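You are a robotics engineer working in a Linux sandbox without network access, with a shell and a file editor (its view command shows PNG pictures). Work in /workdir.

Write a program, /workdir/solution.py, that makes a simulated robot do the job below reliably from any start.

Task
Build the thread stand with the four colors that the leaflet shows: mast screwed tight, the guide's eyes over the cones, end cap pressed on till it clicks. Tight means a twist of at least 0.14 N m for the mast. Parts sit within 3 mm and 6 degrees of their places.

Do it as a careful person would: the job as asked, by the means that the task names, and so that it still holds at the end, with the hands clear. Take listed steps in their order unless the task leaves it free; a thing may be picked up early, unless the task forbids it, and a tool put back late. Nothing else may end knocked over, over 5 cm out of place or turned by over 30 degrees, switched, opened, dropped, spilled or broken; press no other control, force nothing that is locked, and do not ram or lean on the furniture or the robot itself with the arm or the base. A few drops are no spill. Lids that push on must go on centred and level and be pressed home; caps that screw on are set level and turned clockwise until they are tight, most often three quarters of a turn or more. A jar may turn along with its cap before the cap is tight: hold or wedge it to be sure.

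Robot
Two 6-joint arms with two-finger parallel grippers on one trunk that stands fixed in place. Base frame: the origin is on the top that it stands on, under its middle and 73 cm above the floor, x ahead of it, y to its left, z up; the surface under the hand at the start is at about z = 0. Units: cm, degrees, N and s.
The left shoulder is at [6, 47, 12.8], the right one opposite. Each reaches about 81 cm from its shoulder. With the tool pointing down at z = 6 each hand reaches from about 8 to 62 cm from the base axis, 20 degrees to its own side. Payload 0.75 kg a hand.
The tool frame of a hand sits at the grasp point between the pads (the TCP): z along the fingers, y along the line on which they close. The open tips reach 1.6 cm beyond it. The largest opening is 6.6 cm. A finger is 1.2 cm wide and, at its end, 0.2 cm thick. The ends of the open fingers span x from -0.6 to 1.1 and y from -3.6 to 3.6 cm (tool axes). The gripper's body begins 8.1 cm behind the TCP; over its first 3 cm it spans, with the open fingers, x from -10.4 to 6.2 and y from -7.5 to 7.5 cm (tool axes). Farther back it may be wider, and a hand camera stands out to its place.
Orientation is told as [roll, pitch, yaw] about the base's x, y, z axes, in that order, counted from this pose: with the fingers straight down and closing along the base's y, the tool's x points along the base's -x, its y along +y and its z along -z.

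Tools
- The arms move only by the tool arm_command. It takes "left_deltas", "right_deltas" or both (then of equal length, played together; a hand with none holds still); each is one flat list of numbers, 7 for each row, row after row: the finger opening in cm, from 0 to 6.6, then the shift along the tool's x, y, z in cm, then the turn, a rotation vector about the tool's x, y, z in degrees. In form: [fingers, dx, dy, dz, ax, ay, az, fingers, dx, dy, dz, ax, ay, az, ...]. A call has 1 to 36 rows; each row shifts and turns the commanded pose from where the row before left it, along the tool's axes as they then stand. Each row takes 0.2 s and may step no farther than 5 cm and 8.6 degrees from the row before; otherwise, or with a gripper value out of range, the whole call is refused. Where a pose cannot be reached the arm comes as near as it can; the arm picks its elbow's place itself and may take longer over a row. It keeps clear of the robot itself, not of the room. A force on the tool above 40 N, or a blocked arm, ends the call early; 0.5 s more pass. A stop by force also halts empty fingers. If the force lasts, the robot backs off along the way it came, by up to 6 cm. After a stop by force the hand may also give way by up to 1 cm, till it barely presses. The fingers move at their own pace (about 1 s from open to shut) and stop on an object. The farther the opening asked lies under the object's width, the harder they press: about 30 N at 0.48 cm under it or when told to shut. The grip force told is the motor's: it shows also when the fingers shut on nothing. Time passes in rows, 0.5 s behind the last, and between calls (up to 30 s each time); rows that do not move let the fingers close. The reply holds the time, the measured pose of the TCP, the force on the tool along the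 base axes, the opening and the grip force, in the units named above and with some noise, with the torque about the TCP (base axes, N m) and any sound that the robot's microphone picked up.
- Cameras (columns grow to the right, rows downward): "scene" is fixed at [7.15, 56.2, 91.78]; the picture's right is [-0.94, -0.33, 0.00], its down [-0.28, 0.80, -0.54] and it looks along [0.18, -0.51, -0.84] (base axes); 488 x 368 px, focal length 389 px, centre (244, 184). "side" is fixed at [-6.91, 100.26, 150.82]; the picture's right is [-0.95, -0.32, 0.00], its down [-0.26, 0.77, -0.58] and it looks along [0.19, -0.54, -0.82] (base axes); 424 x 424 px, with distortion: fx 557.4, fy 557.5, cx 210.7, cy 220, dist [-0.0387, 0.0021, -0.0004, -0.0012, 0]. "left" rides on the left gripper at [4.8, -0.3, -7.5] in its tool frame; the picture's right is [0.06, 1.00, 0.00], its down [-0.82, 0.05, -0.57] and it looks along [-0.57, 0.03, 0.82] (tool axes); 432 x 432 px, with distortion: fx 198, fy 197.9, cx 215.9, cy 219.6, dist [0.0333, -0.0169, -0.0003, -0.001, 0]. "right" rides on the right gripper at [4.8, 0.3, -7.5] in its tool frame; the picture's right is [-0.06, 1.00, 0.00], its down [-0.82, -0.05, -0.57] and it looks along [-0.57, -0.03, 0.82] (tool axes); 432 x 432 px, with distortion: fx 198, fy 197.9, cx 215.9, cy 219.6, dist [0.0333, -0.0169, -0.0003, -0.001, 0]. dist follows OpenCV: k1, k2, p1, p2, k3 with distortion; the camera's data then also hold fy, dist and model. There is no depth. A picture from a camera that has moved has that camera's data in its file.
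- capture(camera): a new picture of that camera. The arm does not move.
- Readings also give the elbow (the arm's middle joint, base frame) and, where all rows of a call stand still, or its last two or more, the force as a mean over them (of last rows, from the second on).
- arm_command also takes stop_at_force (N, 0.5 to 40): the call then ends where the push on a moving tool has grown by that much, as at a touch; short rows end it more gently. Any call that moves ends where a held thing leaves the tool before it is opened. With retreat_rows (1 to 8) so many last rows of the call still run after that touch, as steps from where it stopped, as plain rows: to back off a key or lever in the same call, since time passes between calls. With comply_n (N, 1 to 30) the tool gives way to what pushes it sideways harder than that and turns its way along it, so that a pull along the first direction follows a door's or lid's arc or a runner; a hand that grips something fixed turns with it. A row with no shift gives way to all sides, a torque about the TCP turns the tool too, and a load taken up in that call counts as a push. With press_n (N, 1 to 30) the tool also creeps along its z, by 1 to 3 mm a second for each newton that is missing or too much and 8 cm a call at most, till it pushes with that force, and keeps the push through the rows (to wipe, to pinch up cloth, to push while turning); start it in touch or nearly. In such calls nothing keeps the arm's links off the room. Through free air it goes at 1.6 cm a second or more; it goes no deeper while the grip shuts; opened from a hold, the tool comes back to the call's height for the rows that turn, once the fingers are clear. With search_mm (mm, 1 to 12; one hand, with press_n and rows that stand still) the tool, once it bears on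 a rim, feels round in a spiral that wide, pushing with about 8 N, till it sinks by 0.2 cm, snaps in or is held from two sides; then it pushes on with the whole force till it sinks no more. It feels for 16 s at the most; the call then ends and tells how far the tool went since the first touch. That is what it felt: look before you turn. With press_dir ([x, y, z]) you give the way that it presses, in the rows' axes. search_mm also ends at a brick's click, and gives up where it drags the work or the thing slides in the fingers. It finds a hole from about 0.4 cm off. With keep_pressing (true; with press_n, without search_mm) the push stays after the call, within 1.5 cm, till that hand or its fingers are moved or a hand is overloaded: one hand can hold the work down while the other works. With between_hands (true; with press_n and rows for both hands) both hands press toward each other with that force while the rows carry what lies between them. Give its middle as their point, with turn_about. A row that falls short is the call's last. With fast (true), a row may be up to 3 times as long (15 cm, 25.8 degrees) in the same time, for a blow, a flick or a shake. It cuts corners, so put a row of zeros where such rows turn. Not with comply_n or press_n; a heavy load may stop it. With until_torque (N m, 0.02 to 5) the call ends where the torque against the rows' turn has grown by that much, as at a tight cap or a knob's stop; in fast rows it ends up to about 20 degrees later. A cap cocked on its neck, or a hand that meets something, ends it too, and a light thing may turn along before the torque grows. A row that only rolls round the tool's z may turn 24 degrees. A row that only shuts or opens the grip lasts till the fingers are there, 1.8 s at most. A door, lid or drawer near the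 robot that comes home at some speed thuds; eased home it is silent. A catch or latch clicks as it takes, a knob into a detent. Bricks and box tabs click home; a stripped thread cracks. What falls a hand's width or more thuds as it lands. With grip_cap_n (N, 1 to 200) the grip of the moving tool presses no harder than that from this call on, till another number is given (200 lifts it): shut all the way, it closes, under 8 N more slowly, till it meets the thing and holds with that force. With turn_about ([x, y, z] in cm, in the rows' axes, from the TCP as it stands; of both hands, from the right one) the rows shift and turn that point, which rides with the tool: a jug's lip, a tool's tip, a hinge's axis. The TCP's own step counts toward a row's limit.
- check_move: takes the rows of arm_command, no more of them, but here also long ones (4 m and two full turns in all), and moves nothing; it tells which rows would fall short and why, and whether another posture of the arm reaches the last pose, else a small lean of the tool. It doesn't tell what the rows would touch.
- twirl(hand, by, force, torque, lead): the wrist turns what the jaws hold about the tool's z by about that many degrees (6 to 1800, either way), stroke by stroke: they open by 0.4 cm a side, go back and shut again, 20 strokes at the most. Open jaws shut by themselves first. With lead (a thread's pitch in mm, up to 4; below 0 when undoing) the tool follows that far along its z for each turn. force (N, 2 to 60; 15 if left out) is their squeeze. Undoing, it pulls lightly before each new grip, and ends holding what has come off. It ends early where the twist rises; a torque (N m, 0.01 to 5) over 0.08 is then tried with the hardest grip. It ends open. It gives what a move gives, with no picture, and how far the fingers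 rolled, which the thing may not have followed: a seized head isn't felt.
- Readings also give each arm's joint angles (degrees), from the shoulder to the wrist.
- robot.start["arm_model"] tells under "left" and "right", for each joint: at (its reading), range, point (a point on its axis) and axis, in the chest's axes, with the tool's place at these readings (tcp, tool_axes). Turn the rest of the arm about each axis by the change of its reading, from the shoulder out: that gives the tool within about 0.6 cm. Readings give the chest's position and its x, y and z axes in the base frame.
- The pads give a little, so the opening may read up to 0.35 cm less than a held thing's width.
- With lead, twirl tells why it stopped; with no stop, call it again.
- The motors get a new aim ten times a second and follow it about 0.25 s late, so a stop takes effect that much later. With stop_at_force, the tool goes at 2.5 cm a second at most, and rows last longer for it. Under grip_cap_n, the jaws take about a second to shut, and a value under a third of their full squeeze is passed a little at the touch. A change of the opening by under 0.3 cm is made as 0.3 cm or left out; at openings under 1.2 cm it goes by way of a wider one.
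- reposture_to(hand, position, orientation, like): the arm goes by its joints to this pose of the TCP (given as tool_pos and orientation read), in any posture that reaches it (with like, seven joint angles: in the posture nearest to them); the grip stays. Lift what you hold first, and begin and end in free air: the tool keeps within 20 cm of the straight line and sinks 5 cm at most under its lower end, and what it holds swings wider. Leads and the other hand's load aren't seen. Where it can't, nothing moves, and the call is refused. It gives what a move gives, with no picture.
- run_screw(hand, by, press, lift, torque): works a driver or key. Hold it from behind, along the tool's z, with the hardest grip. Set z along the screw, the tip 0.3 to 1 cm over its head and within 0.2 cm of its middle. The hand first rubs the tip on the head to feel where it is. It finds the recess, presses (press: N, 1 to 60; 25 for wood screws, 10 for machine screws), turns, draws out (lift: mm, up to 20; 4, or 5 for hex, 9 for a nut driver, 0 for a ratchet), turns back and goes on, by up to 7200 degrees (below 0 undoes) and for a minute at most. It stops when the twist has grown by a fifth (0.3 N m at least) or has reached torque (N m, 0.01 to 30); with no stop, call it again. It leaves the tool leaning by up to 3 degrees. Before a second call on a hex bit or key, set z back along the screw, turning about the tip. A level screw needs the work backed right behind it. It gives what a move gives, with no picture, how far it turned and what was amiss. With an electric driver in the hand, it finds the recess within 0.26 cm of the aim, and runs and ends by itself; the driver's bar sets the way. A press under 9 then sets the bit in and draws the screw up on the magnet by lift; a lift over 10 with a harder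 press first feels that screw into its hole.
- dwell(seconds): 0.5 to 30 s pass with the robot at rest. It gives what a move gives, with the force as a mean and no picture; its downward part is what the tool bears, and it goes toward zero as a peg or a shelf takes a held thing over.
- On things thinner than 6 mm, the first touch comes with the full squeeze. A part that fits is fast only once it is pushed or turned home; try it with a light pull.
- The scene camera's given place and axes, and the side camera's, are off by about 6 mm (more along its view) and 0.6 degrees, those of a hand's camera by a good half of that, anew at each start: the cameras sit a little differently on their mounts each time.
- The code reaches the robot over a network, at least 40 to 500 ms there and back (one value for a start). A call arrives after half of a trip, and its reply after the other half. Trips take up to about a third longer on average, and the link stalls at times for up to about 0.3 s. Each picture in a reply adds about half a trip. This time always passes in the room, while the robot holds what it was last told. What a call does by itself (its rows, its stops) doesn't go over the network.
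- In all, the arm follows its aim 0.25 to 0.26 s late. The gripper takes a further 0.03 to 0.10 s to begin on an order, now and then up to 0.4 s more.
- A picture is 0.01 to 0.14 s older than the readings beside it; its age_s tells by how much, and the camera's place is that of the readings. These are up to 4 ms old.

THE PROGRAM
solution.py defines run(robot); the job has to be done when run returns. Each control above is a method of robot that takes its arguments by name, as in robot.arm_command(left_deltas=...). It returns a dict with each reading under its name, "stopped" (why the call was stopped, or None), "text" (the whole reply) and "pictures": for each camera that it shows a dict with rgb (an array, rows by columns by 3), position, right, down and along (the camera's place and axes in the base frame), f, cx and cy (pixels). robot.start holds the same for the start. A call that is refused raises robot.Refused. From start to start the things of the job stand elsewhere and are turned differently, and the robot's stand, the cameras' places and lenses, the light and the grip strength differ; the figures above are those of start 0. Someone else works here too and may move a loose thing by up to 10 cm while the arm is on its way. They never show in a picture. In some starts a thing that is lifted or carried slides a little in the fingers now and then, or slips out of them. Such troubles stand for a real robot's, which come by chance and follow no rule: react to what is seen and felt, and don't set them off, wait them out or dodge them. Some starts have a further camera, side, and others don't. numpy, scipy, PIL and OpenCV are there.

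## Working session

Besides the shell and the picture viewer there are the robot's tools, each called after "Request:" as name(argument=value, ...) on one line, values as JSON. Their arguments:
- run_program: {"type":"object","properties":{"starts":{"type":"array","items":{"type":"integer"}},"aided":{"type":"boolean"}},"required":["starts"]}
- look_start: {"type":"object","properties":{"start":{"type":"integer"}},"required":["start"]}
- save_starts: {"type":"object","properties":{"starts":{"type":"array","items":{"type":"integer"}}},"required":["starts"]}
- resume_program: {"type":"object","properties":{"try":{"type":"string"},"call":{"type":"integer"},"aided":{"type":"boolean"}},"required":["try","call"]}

Start 0 reads:
clock: 0.0
left_tool_pos: [32.32, 14.05, 23.8]
left_orientation: [0.6, 0.5, -0.4]
left_contact_force: [-0.7, 0.1, 1.5]
left_torque: [0.0, 0.02, 0.01]
left_opening: 6.61
left_gripper_force: 0.1
left_joint angles: [51.4, 13.2, 0.0, 70.9, 0.0, 96.8, 50.9]
left_elbow: [13.89, 37.09, 40.69]
right_tool_pos: [34.54, -7.07, 23.68]
right_orientation: [-0.8, 0.6, 0.3]
right_contact_force: [-0.2, 0.6, 0.8]
right_torque: [-0.02, 0.01, 0.0]
right_opening: 6.61
right_gripper_force: 0.0
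right_joint angles: [54.4, 31.0, 0.0, 43.0, 0.1, 106.9, 54.1]
right_elbow: [18.02, -30.29, 35.4]
chest position: [0.01, -0.01, 12.8]
chest axes: [[1.0, 0.0, 0.0], [0.0, 1.0, 0.0], [0.0, 0.0, 1.0]]
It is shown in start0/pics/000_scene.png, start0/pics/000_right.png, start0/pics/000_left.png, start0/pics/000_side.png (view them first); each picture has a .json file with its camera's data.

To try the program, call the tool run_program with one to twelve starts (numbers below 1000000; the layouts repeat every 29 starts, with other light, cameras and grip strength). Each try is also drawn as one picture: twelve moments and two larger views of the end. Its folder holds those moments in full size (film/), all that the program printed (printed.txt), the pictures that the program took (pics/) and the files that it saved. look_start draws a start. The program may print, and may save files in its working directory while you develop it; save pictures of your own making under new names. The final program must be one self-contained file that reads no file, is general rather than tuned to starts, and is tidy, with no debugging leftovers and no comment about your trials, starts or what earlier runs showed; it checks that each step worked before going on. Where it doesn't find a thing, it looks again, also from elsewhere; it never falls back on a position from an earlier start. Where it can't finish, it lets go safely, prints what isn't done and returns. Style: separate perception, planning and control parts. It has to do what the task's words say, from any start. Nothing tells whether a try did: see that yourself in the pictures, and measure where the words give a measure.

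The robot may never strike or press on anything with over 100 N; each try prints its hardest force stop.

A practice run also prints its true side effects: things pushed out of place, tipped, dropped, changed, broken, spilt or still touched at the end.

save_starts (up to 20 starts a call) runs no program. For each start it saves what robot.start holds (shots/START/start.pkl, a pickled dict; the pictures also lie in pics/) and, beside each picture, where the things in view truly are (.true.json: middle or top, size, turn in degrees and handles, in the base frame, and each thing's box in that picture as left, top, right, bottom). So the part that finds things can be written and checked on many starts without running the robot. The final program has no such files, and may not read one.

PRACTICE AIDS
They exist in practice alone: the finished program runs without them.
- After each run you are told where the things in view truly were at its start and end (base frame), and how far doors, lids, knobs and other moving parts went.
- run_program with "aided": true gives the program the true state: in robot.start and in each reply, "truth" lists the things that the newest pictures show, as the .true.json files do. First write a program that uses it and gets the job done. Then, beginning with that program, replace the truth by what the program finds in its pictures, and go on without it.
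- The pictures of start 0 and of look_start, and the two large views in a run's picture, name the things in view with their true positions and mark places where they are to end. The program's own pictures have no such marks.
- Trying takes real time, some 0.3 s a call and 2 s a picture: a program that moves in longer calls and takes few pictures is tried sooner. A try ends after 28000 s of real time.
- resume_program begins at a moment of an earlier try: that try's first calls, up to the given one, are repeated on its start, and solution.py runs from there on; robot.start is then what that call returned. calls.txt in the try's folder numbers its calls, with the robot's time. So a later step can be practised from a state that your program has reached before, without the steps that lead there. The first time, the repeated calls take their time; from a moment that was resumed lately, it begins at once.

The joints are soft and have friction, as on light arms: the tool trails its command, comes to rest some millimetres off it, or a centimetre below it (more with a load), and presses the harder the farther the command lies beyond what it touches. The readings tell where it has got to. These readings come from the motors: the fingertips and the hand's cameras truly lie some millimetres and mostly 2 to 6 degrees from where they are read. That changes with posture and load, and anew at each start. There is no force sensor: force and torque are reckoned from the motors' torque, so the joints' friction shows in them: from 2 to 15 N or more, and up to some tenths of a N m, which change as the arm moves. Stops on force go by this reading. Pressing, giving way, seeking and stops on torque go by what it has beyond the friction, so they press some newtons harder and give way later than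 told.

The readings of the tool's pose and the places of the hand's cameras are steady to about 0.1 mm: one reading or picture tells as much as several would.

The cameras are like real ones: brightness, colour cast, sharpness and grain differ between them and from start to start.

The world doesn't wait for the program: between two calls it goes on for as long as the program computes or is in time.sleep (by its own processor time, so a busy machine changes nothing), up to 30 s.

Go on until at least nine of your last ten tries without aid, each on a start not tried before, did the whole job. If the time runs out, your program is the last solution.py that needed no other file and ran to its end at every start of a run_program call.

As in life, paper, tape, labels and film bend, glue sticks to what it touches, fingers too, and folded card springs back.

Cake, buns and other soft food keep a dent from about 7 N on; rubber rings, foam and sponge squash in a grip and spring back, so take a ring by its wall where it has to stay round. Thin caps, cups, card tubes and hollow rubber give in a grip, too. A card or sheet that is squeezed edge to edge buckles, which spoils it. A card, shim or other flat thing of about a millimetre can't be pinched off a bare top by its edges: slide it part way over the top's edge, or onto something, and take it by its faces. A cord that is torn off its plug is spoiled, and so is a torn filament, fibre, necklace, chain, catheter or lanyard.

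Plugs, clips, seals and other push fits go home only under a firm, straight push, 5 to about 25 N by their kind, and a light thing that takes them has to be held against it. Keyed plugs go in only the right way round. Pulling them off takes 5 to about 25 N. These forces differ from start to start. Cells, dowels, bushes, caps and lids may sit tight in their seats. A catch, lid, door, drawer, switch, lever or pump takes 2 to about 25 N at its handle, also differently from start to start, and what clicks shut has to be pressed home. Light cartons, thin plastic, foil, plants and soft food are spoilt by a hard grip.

```bash
cd /workdir; ls -laR . | head -50; for f in start0/pics/*.json; do echo $f; cat $f; echo; done; nproc; free -g; python3 -c "import cv2, numpy, scipy; print(cv2.__version__, numpy.__version__, scipy.__version__)"; pip list 2>/dev/null
```

```text
.:
total 16
drwxr-xr-x  4 agent agent 4096 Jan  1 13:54 .
drwxr-xr-x 22 root  root  4096 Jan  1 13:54 ..
drwxr-xr-x  2 agent agent 4096 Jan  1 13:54 pics
drwxr-xr-x  3 agent agent 4096 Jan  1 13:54 start0

./pics:
total 8
drwxr-xr-x 2 agent agent 4096 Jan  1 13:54 .
drwxr-xr-x 4 agent agent 4096 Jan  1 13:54 ..

./start0:
total 12
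drwxr-xr-x 3 agent agent 4096 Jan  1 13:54 .
drwxr-xr-x 4 agent agent 4096 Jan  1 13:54 ..
drwxr-xr-x 2 agent agent 4096 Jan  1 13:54 pics

./start0/pics:
total 1040
drwxr-xr-x 2 agent agent   4096 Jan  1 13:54 .
drwxr-xr-x 3 agent agent   4096 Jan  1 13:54 ..
-rw-r--r-- 1 agent agent    273 Jan  1  1970 000_left.json
-rw-r--r-- 1 agent agent 264855 Jan  1  1970 000_left.png
-rw-r--r-- 1 agent agent    274 Jan  1  1970 000_right.json
-rw-r--r-- 1 agent agent 262224 Jan  1  1970 000_right.png
-rw-r--r-- 1 agent agent    194 Jan  1  1970 000_scene.json
-rw-r--r-- 1 agent agent 258114 Jan  1  1970 000_scene.png
-rw-r--r-- 1 agent agent    278 Jan  1  1970 000_side.json
-rw-r--r-- 1 agent agent 243665 Jan  1  1970 000_side.png
start0/pics/000_left.json
{"position": [27.61, 13.76, 31.32], "right": [-0.0513, 0.9986, 0.0115], "down": [0.8216, 0.0357, 0.569], "along": [0.5679, 0.0387, -0.8223], "f": 198.0, "cx": 215.9, "cy": 219.6, "fy": 197.9, "dist": [0.0333, -0.0169, -0.0003, -0.001, 0], "model": "radial", "age_s": 0.026}
start0/pics/000_right.json
{"position": [29.8, -6.68, 31.13], "right": [0.0555, 0.9984, -0.0142], "down": [0.8223, -0.0377, 0.5678], "along": [0.5664, -0.0432, -0.823], "f": 198.0, "cx": 215.9, "cy": 219.6, "fy": 197.9, "dist": [0.0333, -0.0169, -0.0003, -0.001, 0], "model": "radial", "age_s": 0.045}
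start0/pics/000_scene.json
{"position": [7.15, 56.2, 91.78], "right": [-0.9431, -0.3326, 0.0], "down": [-0.2804, 0.7951, -0.5377], "along": [0.1788, -0.5071, -0.8431], "f": 389.1, "cx": 244.0, "cy": 184.0, "age_s": 0.066}
start0/pics/000_side.json
{"position": [-6.91, 100.26, 150.82], "right": [-0.9462, -0.3237, 0.0], "down": [-0.2647, 0.7737, -0.5756], "along": [0.1863, -0.5446, -0.8177], "f": 557.4, "cx": 210.7, "cy": 220.0, "fy": 557.5, "dist": [-0.0387, 0.0021, -0.0004, -0.0012, 0], "model": "radial", "age_s": 0.096}
2
               total        used        free      shared  buff/cache   available
Mem:               3           0           3           0           0           3
Swap:              0           0           0
4.12.0 2.3.5 1.16.1
```

View /workdir/start0/pics/000_scene.png

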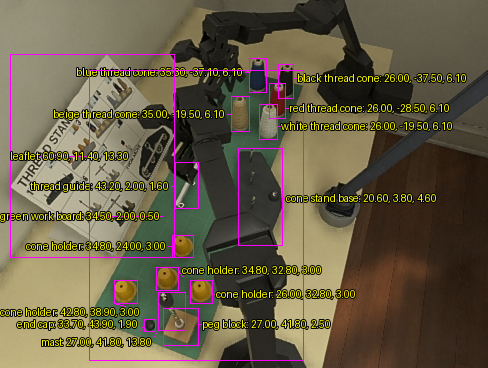

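View /workdir/start0/pics/000_right.png

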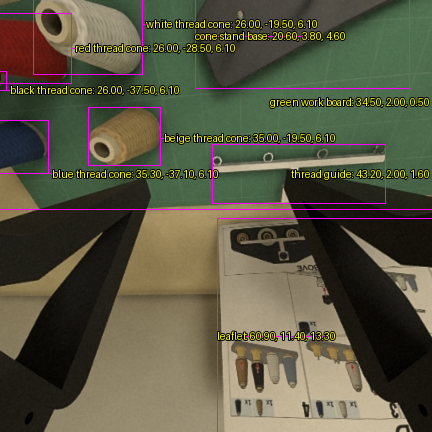

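View /workdir/start0/pics/000_left.png

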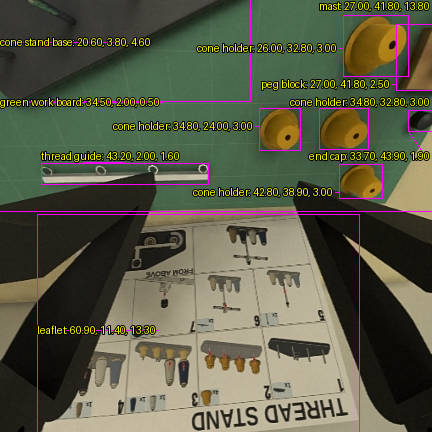

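View /workdir/start0/pics/000_side.png

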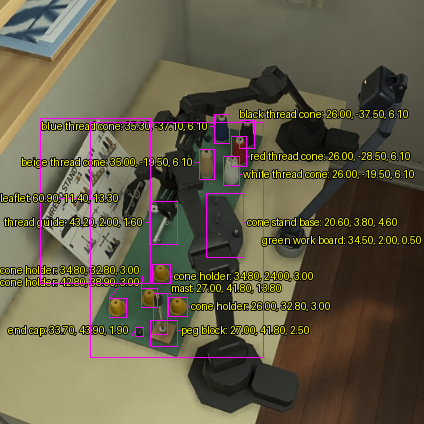

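Request:
save_starts(starts=[0,1,2,3,4,5,6,7,8,9,10,11,12,13,14,15,16,17,18,19])

```text
shots/0: start.pkl, pics/000_scene.true.json, pics/000_right.true.json, pics/000_left.true.json, pics/000_side.true.json
shots/1: start.pkl, pics/000_scene.true.json, pics/000_right.true.json, pics/000_left.true.json, pics/000_side.true.json
shots/2: start.pkl, pics/000_scene.true.json, pics/000_right.true.json, pics/000_left.true.json, pics/000_side.true.json
shots/3: start.pkl, pics/000_scene.true.json, pics/000_right.true.json, pics/000_left.true.json, pics/000_side.true.json
shots/4: start.pkl, pics/000_scene.true.json, pics/000_right.true.json, pics/000_left.true.json, pics/000_side.true.json
shots/5: start.pkl, pics/000_scene.true.json, pics/000_right.true.json, pics/000_left.true.json, pics/000_side.true.json
shots/6: start.pkl, pics/000_scene.true.json, pics/000_right.true.json, pics/000_left.true.json, pics/000_side.true.json
shots/7: start.pkl, pics/000_scene.true.json, pics/000_right.true.json, pics/000_left.true.json, pics/000_side.true.json
shots/8: start.pkl, pics/000_scene.true.json, pics/000_right.true.json, pics/000_left.true.json, pics/000_side.true.json
shots/9: start.pkl, pics/000_scene.true.json, pics/000_right.true.json, pics/000_left.true.json, pics/000_side.true.json
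shots/10: start.pkl, pics/000_scene.true.json, pics/000_right.true.json, pics/000_left.true.json, pics/000_side.true.json
shots/11: start.pkl, pics/000_scene.true.json, pics/000_right.true.json, pics/000_left.true.json, pics/000_side.true.json
shots/12: start.pkl, pics/000_scene.true.json, pics/000_right.true.json, pics/000_left.true.json, pics/000_side.true.json
shots/13: start.pkl, pics/000_scene.true.json, pics/000_right.true.json, pics/000_left.true.json, pics/000_side.true.json
shots/14: start.pkl, pics/000_scene.true.json, pics/000_right.true.json, pics/000_left.true.json, pics/000_side.true.json
shots/15: start.pkl, pics/000_scene.true.json, pics/000_right.true.json, pics/000_left.true.json, pics/000_side.true.json
shots/16: start.pkl, pics/000_scene.true.json, pics/000_right.true.json, pics/000_left.true.json, pics/000_side.true.json
shots/17: start.pkl, pics/000_scene.true.json, pics/000_right.true.json, pics/000_left.true.json, pics/000_side.true.json
shots/18: start.pkl, pics/000_scene.true.json, pics/000_right.true.json, pics/000_left.true.json, pics/000_side.true.json
shots/19: start.pkl, pics/000_scene.true.json, pics/000_right.true.json, pics/000_left.true.json, pics/000_side.true.json
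```

Request:
save_starts(starts=[20,21,22,23,24,25,26,27,28,29,30,31,32,33,34,35,36,37,38,39])

```text
shots/20: start.pkl, pics/000_scene.true.json, pics/000_right.true.json, pics/000_left.true.json, pics/000_side.true.json
shots/21: start.pkl, pics/000_scene.true.json, pics/000_right.true.json, pics/000_left.true.json, pics/000_side.true.json
start 22: the simulator could not run this start; take another
shots/23: start.pkl, pics/000_scene.true.json, pics/000_right.true.json, pics/000_left.true.json, pics/000_side.true.json
shots/24: start.pkl, pics/000_scene.true.json, pics/000_right.true.json, pics/000_left.true.json, pics/000_side.true.json
shots/25: start.pkl, pics/000_scene.true.json, pics/000_right.true.json, pics/000_left.true.json, pics/000_side.true.json
shots/26: start.pkl, pics/000_scene.true.json, pics/000_right.true.json, pics/000_left.true.json, pics/000_side.true.json
shots/27: start.pkl, pics/000_scene.true.json, pics/000_right.true.json, pics/000_left.true.json, pics/000_side.true.json
shots/28: start.pkl, pics/000_scene.true.json, pics/000_right.true.json, pics/000_left.true.json, pics/000_side.true.json
shots/29: start.pkl, pics/000_scene.true.json, pics/000_right.true.json, pics/000_left.true.json, pics/000_side.true.json
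shots/30: start.pkl, pics/000_scene.true.json, pics/000_right.true.json, pics/000_left.true.json, pics/000_side.true.json
shots/31: start.pkl, pics/000_scene.true.json, pics/000_right.true.json, pics/000_left.true.json, pics/000_side.true.json
shots/32: start.pkl, pics/000_scene.true.json, pics/000_right.true.json, pics/000_left.true.json, pics/000_side.true.json
shots/33: start.pkl, pics/000_scene.true.json, pics/000_right.true.json, pics/000_left.true.json, pics/000_side.true.json
shots/34: start.pkl, pics/000_scene.true.json, pics/000_right.true.json, pics/000_left.true.json, pics/000_side.true.json
shots/35: start.pkl, pics/000_scene.true.json, pics/000_right.true.json, pics/000_left.true.json, pics/000_side.true.json
shots/36: start.pkl, pics/000_scene.true.json, pics/000_right.true.json, pics/000_left.true.json, pics/000_side.true.json
shots/37: start.pkl, pics/000_scene.true.json, pics/000_right.true.json, pics/000_left.true.json, pics/000_side.true.json
shots/38: start.pkl, pics/000_scene.true.json, pics/000_right.true.json, pics/000_left.true.json, pics/000_side.true.json
shots/39: start.pkl, pics/000_scene.true.json, pics/000_right.true.json, pics/000_left.true.json, pics/000_side.true.json
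```

```bash
cd /workdir; mkdir -p dev v; cat > dev/mont.py <<'E'
import pickle, cv2, numpy as np, sys, os
def load(s): return pickle.load(open(f'/workdir/shots/{s}/start.pkl','rb'))
if __name__=='__main__':
    cam=sys.argv[1]; ids=[int(a) for a in sys.argv[2].split(',')]; nc=int(sys.argv[3]); sc=float(sys.argv[4])
    ims=[]
    for s in ids:
        d=load(s); im=d['pictures'][cam]['rgb'][:,:,::-1].copy()
        im=cv2.resize(im,None,fx=sc,fy=sc,interpolation=cv2.INTER_CUBIC)
        cv2.putText(im,str(s),(5,20),0,0.7,(0,255,255),2); ims.append(im)
    H=max(i.shape[0] for i in ims);W=max(i.shape[1] for i in ims)
    ims=[cv2.copyMakeBorder(i,0,H-i.shape[0],0,W-i.shape[1],0) for i in ims]
    while len(ims)%nc: ims.append(ims[0]*0)
    cv2.imwrite('/workdir/v/m.png',np.vstack([np.hstack(ims[i:i+nc]) for i in range(0,len(ims),nc)]))
E
python3 dev/mont.py scene 0,1,2,3,4,5,6,7,8,9,10,11 4 1; cp v/m.png v/m1.png;  python3 dev/mont.py left 0 1 3; cp v/m.png v/m2.png
python3 - <<'E'
import json,glob,pickle
for s in range(40):
    try: d=pickle.load(open(f'shots/{s}/start.pkl','rb'))
    except: continue
    T={}
    for f in glob.glob(f'shots/{s}/pics/*.true.json'):
        for t in json.load(open(f))['things']: T[(t['name'],tuple(t['centre']))]=t
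    print('==',s,list(d['pictures']),d['left_tool_pos'],d['right_tool_pos'],d['chest position'], d['pictures']['scene']['position'])
    if s<6:
      for k in sorted(T): t=T[k]; print('   ',t['name'],t['centre'],t['size'],t['yaw'],t['tilt'],t['foot_top_z'])
E
```

```text
== 0 ['scene', 'right', 'left', 'side'] [32.32, 14.05, 23.8] [34.54, -7.07, 23.68] [0.01, -0.01, 12.8] [ 7.15 56.2  91.78]
    beige thread cone [35.0, -19.5, 6.1] [5.6, 5.3, 10.4] -90.0 0 [0.9, 11.3]
    black thread cone [26.0, -37.5, 6.1] [5.6, 5.3, 10.4] -90.0 0 [0.9, 11.3]
    blue thread cone [35.3, -37.1, 6.1] [5.6, 5.3, 10.4] -91.0 0 [0.9, 11.3]
    cone holder [26.0, 32.8, 3.0] [5.3, 5.0, 4.1] -90.0 0 [0.9, 5.0]
    cone holder [34.8, 24.0, 3.0] [5.3, 5.0, 4.1] -90.0 0 [0.9, 5.0]
    cone holder [34.8, 32.8, 3.0] [5.3, 5.0, 4.1] -90.0 0 [0.9, 5.0]
    cone holder [42.8, 38.9, 3.0] [5.3, 5.0, 4.1] 33.0 0 [0.9, 5.0]
    cone stand base [20.6, 3.8, 4.6] [30.0, 11.8, 7.8] 110.0 6 [-0.1, 9.3]
    end cap [33.7, 43.9, 1.9] [2.2, 2.2, 2.0] 61.0 0 [0.9, 2.9]
    green work board [34.5, 2.0, 0.5] [90.0, 27.0, 0.9] -90.0 0 [0.0, 0.9]
    leaflet [60.9, 11.4, 13.3] [42.0, 19.3, 26.5] -86.0 0 [0.0, 26.5]
    mast [27.0, 41.8, 13.8] [2.6, 2.6, 22.5] -90.0 0 [2.5, 25.0]
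    peg block [27.0, 41.8, 2.5] [6.0, 6.0, 3.2] -90.0 0 [0.9, 4.1]
    red thread cone [26.0, -28.5, 6.1] [5.6, 5.3, 10.4] -90.0 0 [0.9, 11.3]
    thread guide [43.2, 2.0, 1.6] [24.4, 8.3, 1.4] -90.0 0 [0.9, 2.3]
    white thread cone [26.0, -19.5, 6.1] [5.6, 5.3, 10.4] -90.0 0 [0.9, 11.3]
== 1 ['scene', 'right', 'left', 'side'] [33.8, 10.28, 23.74] [33.02, -12.53, 26.06] [-0.01, -0.01, 12.8] [-34.49 104.64 137.52]
    beige thread cone [35.0, -19.5, 6.1] [5.6, 5.3, 10.4] -90.0 0 [0.9, 11.3]
    black thread cone [26.0, -37.5, 6.1] [5.6, 5.3, 10.4] -90.0 0 [0.9, 11.3]
    blue thread cone [35.4, -34.8, 6.1] [5.6, 5.3, 10.4] -42.0 0 [0.9, 11.3]
    cone holder [26.0, 24.0, 3.0] [5.3, 5.0, 4.1] -90.0 0 [0.9, 5.0]
    cone holder [34.8, 24.0, 3.0] [5.3, 5.0, 4.1] -90.0 0 [0.9, 5.0]
    cone holder [40.5, 33.9, 3.0] [5.3, 5.0, 4.1] 105.0 0 [0.9, 5.0]
    cone holder [42.5, 42.6, 3.0] [5.3, 5.0, 4.1] 160.0 0 [0.9, 5.0]
    cone stand base [24.8, 3.9, 4.8] [30.0, 11.8, 7.8] 70.0 0 [0.9, 8.7]
    end cap [47.0, 26.6, 1.9] [2.2, 2.2, 2.0] 23.0 0 [0.9, 2.9]
    green work board [34.5, 2.0, 0.5] [90.0, 27.0, 0.9] -90.0 0 [0.0, 0.9]
    leaflet [60.8, 16.5, 13.3] [42.0, 19.3, 26.5] -87.0 0 [0.0, 26.5]
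    mast [27.0, 41.8, 13.8] [2.6, 2.6, 22.5] -90.0 0 [2.5, 25.0]
    peg block [27.0, 41.8, 2.5] [6.0, 6.0, 3.2] -90.0 0 [0.9, 4.1]
    red thread cone [26.0, -28.5, 6.1] [5.6, 5.3, 10.4] -90.0 0 [0.9, 11.3]
    thread guide [43.5, -10.1, 1.6] [24.4, 8.3, 1.4] -90.0 0 [0.9, 2.3]
    white thread cone [44.3, -29.5, 6.1] [5.6, 5.3, 10.4] 8.0 0 [0.9, 11.3]
== 2 ['scene', 'right', 'left', 'side'] [39.2, 29.53, 23.86] [39.53, -47.05, 20.35] [-0.01, -0.0, 12.8] [ -8.99 -46.25 100.94]
    beige thread cone [35.0, -9.5, 6.1] [5.6, 5.3, 10.4] -90.0 0 [0.9, 11.3]
    black thread cone [36.6, -27.1, 6.1] [5.6, 5.3, 10.4] -130.0 0 [0.9, 11.3]
    blue thread cone [35.0, -18.5, 6.1] [5.6, 5.3, 10.4] -90.0 0 [0.9, 11.3]
    cone holder [26.0, 34.0, 3.0] [5.3, 5.0, 4.1] -90.0 0 [0.9, 5.0]
    cone holder [34.8, 34.0, 3.0] [5.3, 5.0, 4.1] -90.0 0 [0.9, 5.0]
    cone holder [42.3, 34.8, 3.0] [5.3, 5.0, 4.1] 27.0 0 [0.9, 5.0]
    cone holder [44.1, 43.4, 3.0] [5.3, 5.0, 4.1] 152.0 0 [0.9, 5.0]
    cone stand base [23.3, 13.2, 4.6] [30.0, 11.8, 7.8] -57.0 3 [0.0, 9.3]
    end cap [44.4, 52.0, 1.9] [2.2, 2.2, 2.0] 60.0 0 [0.9, 2.9]
    green work board [34.5, 12.0, 0.5] [90.0, 27.0, 0.9] -90.0 0 [0.0, 0.9]
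    leaflet [60.6, 19.6, 13.3] [42.0, 19.3, 26.5] -89.0 0 [0.0, 26.5]
    mast [27.0, 51.8, 13.8] [2.6, 2.6, 22.5] -90.0 0 [2.5, 25.0]
    peg block [27.0, 51.8, 2.5] [6.0, 6.0, 3.2] -90.0 0 [0.9, 4.1]
    red thread cone [26.0, -18.5, 6.1] [5.6, 5.3, 10.4] -90.0 0 [0.9, 11.3]
    thread guide [44.4, 15.5, 1.6] [24.4, 8.3, 1.4] 90.0 0 [0.9, 2.3]
    white thread cone [44.7, -14.9, 6.1] [5.6, 5.3, 10.4] 150.0 0 [0.9, 11.3]
== 3 ['scene', 'right', 'left', 'side'] [34.22, 8.55, 23.67] [32.45, -13.86, 23.78] [0.03, -0.01, 12.79] [ 41.25 104.53  89.91]
    beige thread cone [35.0, -24.5, 6.1] [5.6, 5.3, 10.4] -90.0 0 [0.9, 11.3]
    black thread cone [33.5, -55.9, 2.2] [5.6, 5.3, 10.4] -172.0 96 [-1.0, 5.4]
    blue thread cone [41.0, -34.3, 6.1] [5.6, 5.3, 10.4] -14.0 0 [0.9, 11.3]
    cone holder [26.0, 19.0, 3.0] [5.3, 5.0, 4.1] -90.0 0 [0.9, 5.0]
    cone holder [34.8, 19.0, 3.0] [5.3, 5.0, 4.1] -90.0 0 [0.9, 5.0]
    cone holder [43.2, 32.2, 3.0] [5.3, 5.0, 4.1] -110.0 0 [0.9, 5.0]
    cone holder [43.6, 24.0, 3.0] [5.3, 5.0, 4.1] 112.0 0 [0.9, 5.0]
    cone stand base [26.2, -3.4, 4.8] [30.0, 11.8, 7.8] -113.0 0 [0.9, 8.7]
    end cap [40.2, 40.1, 1.9] [2.2, 2.2, 2.0] 90.0 0 [0.9, 2.9]
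    green work board [34.5, -3.0, 0.5] [90.0, 27.0, 0.9] -90.0 0 [0.0, 0.9]
    leaflet [60.6, 7.0, 13.3] [42.0, 19.3, 26.5] -90.0 0 [0.0, 26.5]
    mast [27.0, 36.8, 13.8] [2.6, 2.6, 22.5] -90.0 0 [2.5, 25.0]
    peg block [27.0, 36.8, 2.5] [6.0, 6.0, 3.2] -90.0 0 [0.9, 4.1]
    red thread cone [26.0, -33.5, 6.1] [5.6, 5.3, 10.4] -90.0 0 [0.9, 11.3]
    thread guide [43.2, -3.0, 1.6] [24.4, 8.3, 1.4] -90.0 0 [0.9, 2.3]
    white thread cone [26.0, -24.5, 6.1] [5.6, 5.3, 10.4] -90.0 0 [0.9, 11.3]
== 4 ['scene', 'right', 'left', 'side'] [31.11, 16.75, 27.84] [33.14, -12.05, 27.41] [0.0, -0.01, 12.79] [-11.77 -53.2   83.63]
    beige thread cone [35.0, -19.5, 6.1] [5.6, 5.3, 10.4] -90.0 0 [0.9, 11.3]
    black thread cone [30.9, -39.8, 6.1] [5.6, 5.3, 10.4] 17.0 0 [0.9, 11.3]
    blue thread cone [39.9, -35.3, 6.1] [5.6, 5.3, 10.4] 146.0 0 [0.9, 11.3]
    cone holder [26.0, 24.0, 3.0] [5.3, 5.0, 4.1] -90.0 0 [0.9, 5.0]
    cone holder [26.0, 32.8, 3.0] [5.3, 5.0, 4.1] -90.0 0 [0.9, 5.0]
    cone holder [34.8, 24.0, 3.0] [5.3, 5.0, 4.1] -90.0 0 [0.9, 5.0]
    cone holder [37.6, 43.9, 3.0] [5.3, 5.0, 4.1] 85.0 0 [0.9, 5.0]
    cone stand base [25.8, 1.4, 4.8] [30.0, 11.8, 7.8] -76.0 0 [0.9, 8.7]
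    end cap [42.9, 28.4, 1.9] [2.2, 2.2, 2.0] -132.0 0 [0.9, 2.9]
    green work board [34.5, 2.0, 0.5] [90.0, 27.0, 0.9] -90.0 0 [0.0, 0.9]
    leaflet [63.5, 5.0, 13.3] [42.0, 19.3, 26.5] -90.0 0 [0.0, 26.5]
    mast [27.0, 41.8, 13.8] [2.6, 2.6, 22.5] -90.0 0 [2.5, 25.0]
    peg block [27.0, 41.8, 2.5] [6.0, 6.0, 3.2] -90.0 0 [0.9, 4.1]
    red thread cone [26.0, -28.5, 6.1] [5.6, 5.3, 10.4] -90.0 0 [0.9, 11.3]
    thread guide [43.2, 2.0, 1.6] [24.4, 8.3, 1.4] -90.0 0 [0.9, 2.3]
    white thread cone [26.0, -19.5, 6.1] [5.6, 5.3, 10.4] -90.0 0 [0.9, 11.3]
== 5 ['scene', 'right', 'left', 'side'] [31.35, 16.08, 23.83] [33.0, -12.44, 23.74] [0.0, -0.01, 12.8] [-32.19  96.61 145.11]
    beige thread cone [35.0, -19.5, 6.1] [5.6, 5.3, 10.4] -90.0 0 [0.9, 11.3]
    black thread cone [37.8, -38.8, 6.1] [5.6, 5.3, 10.4] 123.0 0 [0.9, 11.3]
    blue thread cone [43.2, -24.9, 6.1] [5.6, 5.3, 10.4] 41.0 0 [0.9, 11.3]
    cone holder [26.0, 32.8, 3.0] [5.3, 5.0, 4.1] -90.0 0 [0.9, 5.0]
    cone holder [34.8, 24.0, 3.0] [5.3, 5.0, 4.1] -90.0 0 [0.9, 5.0]
    cone holder [36.2, 44.4, 3.0] [5.3, 5.0, 4.1] 6.0 0 [0.9, 5.0]
    cone holder [44.2, 26.0, 3.0] [5.3, 5.0, 4.1] -127.0 0 [0.9, 5.0]
    cone stand base [27.3, 2.3, 4.8] [30.0, 11.8, 7.8] 92.0 0 [0.9, 8.7]
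    end cap [43.9, 39.5, 1.9] [2.2, 2.2, 2.0] -49.0 0 [0.9, 2.9]
    green work board [34.5, 2.0, 0.5] [90.0, 27.0, 0.9] -90.0 0 [0.0, 0.9]
    leaflet [62.6, 5.2, 13.3] [42.0, 19.3, 26.5] -89.0 0 [0.0, 26.5]
    mast [27.0, 41.8, 13.8] [2.6, 2.6, 22.5] -90.0 0 [2.5, 25.0]
    peg block [27.0, 41.8, 2.5] [6.0, 6.0, 3.2] -90.0 0 [0.9, 4.1]
    red thread cone [26.0, -28.5, 6.1] [5.6, 5.3, 10.4] -90.0 0 [0.9, 11.3]
    thread guide [43.2, 2.0, 1.6] [24.4, 8.3, 1.4] -90.0 0 [0.9, 2.3]
    white thread cone [26.0, -19.5, 6.1] [5.6, 5.3, 10.4] -90.0 0 [0.9, 11.3]
== 6 ['scene', 'right', 'left', 'side'] [32.32, 14.03, 23.76] [27.83, -7.56, 27.73] [0.01, -0.0, 12.81] [-36.26 -64.75  73.68]
== 7 ['scene', 'right', 'left', 'side'] [31.38, 16.23, 27.14] [33.64, -10.82, 23.74] [-0.03, 0.0, 12.81] [-0.5  64.37 89.91]
== 8 ['scene', 'right', 'left', 'side'] [33.37, 25.2, 23.74] [39.59, -47.06, 23.17] [0.01, 0.01, 12.8] [-35.25  56.94  77.94]
== 9 ['scene', 'right', 'left', 'side'] [33.73, 24.64, 26.78] [39.64, -46.93, 26.25] [0.01, 0.0, 12.8] [-23.8  -57.01  78.92]
== 10 ['scene', 'right', 'left', 'side'] [32.59, 13.44, 23.76] [30.07, -18.56, 28.95] [-0.01, 0.01, 12.8] [-31.86  84.13  93.76]
== 11 ['scene', 'right', 'left', 'side'] [32.65, 13.31, 28.06] [33.82, -10.17, 23.7] [0.0, -0.01, 12.81] [-0.32 68.65 82.28]
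== 12 ['scene', 'right', 'left', 'side'] [31.26, 16.27, 23.74] [32.78, -13.08, 23.68] [-0.0, 0.01, 12.8] [ -7.16  89.14 107.08]
== 13 ['scene', 'right', 'left', 'side'] [31.5, 15.94, 23.79] [34.18, -8.89, 23.72] [-0.01, -0.0, 12.79] [ 3.8  67.86 80.26]
== 14 ['scene', 'right', 'left', 'side'] [30.92, 16.93, 26.86] [27.03, -10.13, 29.0] [0.0, -0.01, 12.8] [-28.17 118.61 134.52]
== 15 ['scene', 'right', 'left', 'side'] [29.76, 19.15, 28.4] [34.83, -5.74, 23.66] [-0.0, 0.01, 12.8] [-25.99  84.09 114.71]
== 16 ['scene', 'right', 'left', 'side'] [31.28, 16.45, 27.49] [32.46, -13.74, 23.69] [-0.01, -0.01, 12.8] [-25.26 102.85 148.19]
== 17 ['scene', 'right', 'left', 'side'] [30.34, 18.12, 29.11] [33.72, -10.33, 23.79] [-0.01, -0.01, 12.81] [-32.13 119.52 119.3 ]
== 18 ['scene', 'right', 'left', 'side'] [31.32, 16.37, 23.71] [32.13, -14.65, 26.27] [0.0, 0.01, 12.8] [-19.76 108.44 135.97]
== 19 ['scene', 'right', 'left', 'side'] [33.59, 10.68, 23.79] [31.46, -16.08, 29.11] [0.01, -0.0, 12.82] [-31.2  -58.53  70.14]
== 20 ['scene', 'right', 'left', 'side'] [32.55, 13.56, 23.65] [34.28, -8.41, 23.58] [-0.01, -0.01, 12.79] [-34.56  93.02  92.51]
== 21 ['scene', 'right', 'left', 'side'] [33.91, 9.72, 23.65] [29.1, -20.04, 29.14] [-0.01, 0.02, 12.8] [ 41.99 -67.47  76.58]
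== 23 ['scene', 'right', 'left', 'side'] [32.37, 26.43, 29.93] [35.08, -4.28, 23.69] [-0.01, 0.0, 12.79] [11.75 88.75 72.42]
== 24 ['scene', 'right', 'left', 'side'] [33.2, 11.79, 23.69] [33.61, -10.81, 23.68] [-0.02, -0.0, 12.81] [-19.91  94.26 153.01]
== 25 ['scene', 'right', 'left', 'side'] [33.63, 10.71, 22.58] [32.52, -13.66, 27.8] [0.0, -0.0, 12.8] [ 61.49 103.54  82.32]
== 26 ['scene', 'right', 'left', 'side'] [29.12, 20.02, 30.47] [39.71, -47.11, 30.0] [0.0, -0.0, 12.78] [  3.41 -60.16  89.2 ]
== 27 ['scene', 'right', 'left', 'side'] [31.96, 15.04, 23.67] [32.35, -14.06, 23.67] [-0.01, 0.01, 12.81] [-37.23 -58.88 110.93]
== 28 ['scene', 'right', 'left', 'side'] [32.55, 13.72, 23.65] [32.28, -14.31, 27.65] [0.0, -0.0, 12.8] [-34.87  96.99  86.52]
== 29 ['scene', 'right', 'left', 'side'] [32.4, 13.96, 26.5] [33.97, -9.39, 23.73] [-0.02, -0.01, 12.8] [ 4.28 64.32 84.1 ]
== 30 ['scene', 'right', 'left', 'side'] [32.16, 14.6, 23.78] [31.64, -15.6, 23.81] [0.01, 0.01, 12.81] [-37.43 114.96 126.01]
== 31 ['scene', 'right', 'left', 'side'] [34.73, 29.2, 23.9] [39.54, -47.02, 20.35] [0.0, 0.02, 12.79] [-15.72 -65.02  82.02]
== 32 ['scene', 'right', 'left', 'side'] [33.76, 10.3, 23.75] [32.41, -13.88, 23.72] [0.0, 0.0, 12.8] [ -5.77  93.1  101.55]
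== 33 ['scene', 'right', 'left', 'side'] [31.89, 15.16, 26.47] [33.35, -11.38, 23.73] [0.01, -0.0, 12.78] [-24.66  88.67 153.68]
== 34 ['scene', 'right', 'left', 'side'] [32.82, 12.88, 23.77] [33.26, -11.78, 25.87] [0.01, -0.01, 12.81] [ 4.56 62.93 86.12]
== 35 ['scene', 'right', 'left', 'side'] [31.88, 15.12, 26.42] [34.25, -8.45, 23.67] [0.02, 0.01, 12.79] [ -9.51  74.71 121.02]
== 36 ['scene', 'right', 'left', 'side'] [32.92, 12.75, 23.77] [33.53, -11.02, 23.72] [0.01, 0.01, 12.81] [-51.02 103.29 136.06]
== 37 ['scene', 'right', 'left', 'side'] [35.38, 22.24, 23.73] [39.59, -47.06, 23.13] [0.02, 0.02, 12.81] [ 6.55 71.03 91.66]
== 38 ['scene', 'right', 'left', 'side'] [28.76, 20.61, 30.71] [39.7, -46.94, 30.21] [0.01, 0.0, 12.79] [ -8.75 -59.99  86.4 ]
== 39 ['scene', 'right', 'left', 'side'] [28.03, 6.95, 27.78] [30.23, -18.26, 26.77] [-0.01, 0.01, 12.79] [54.77 74.03 64.91]
```

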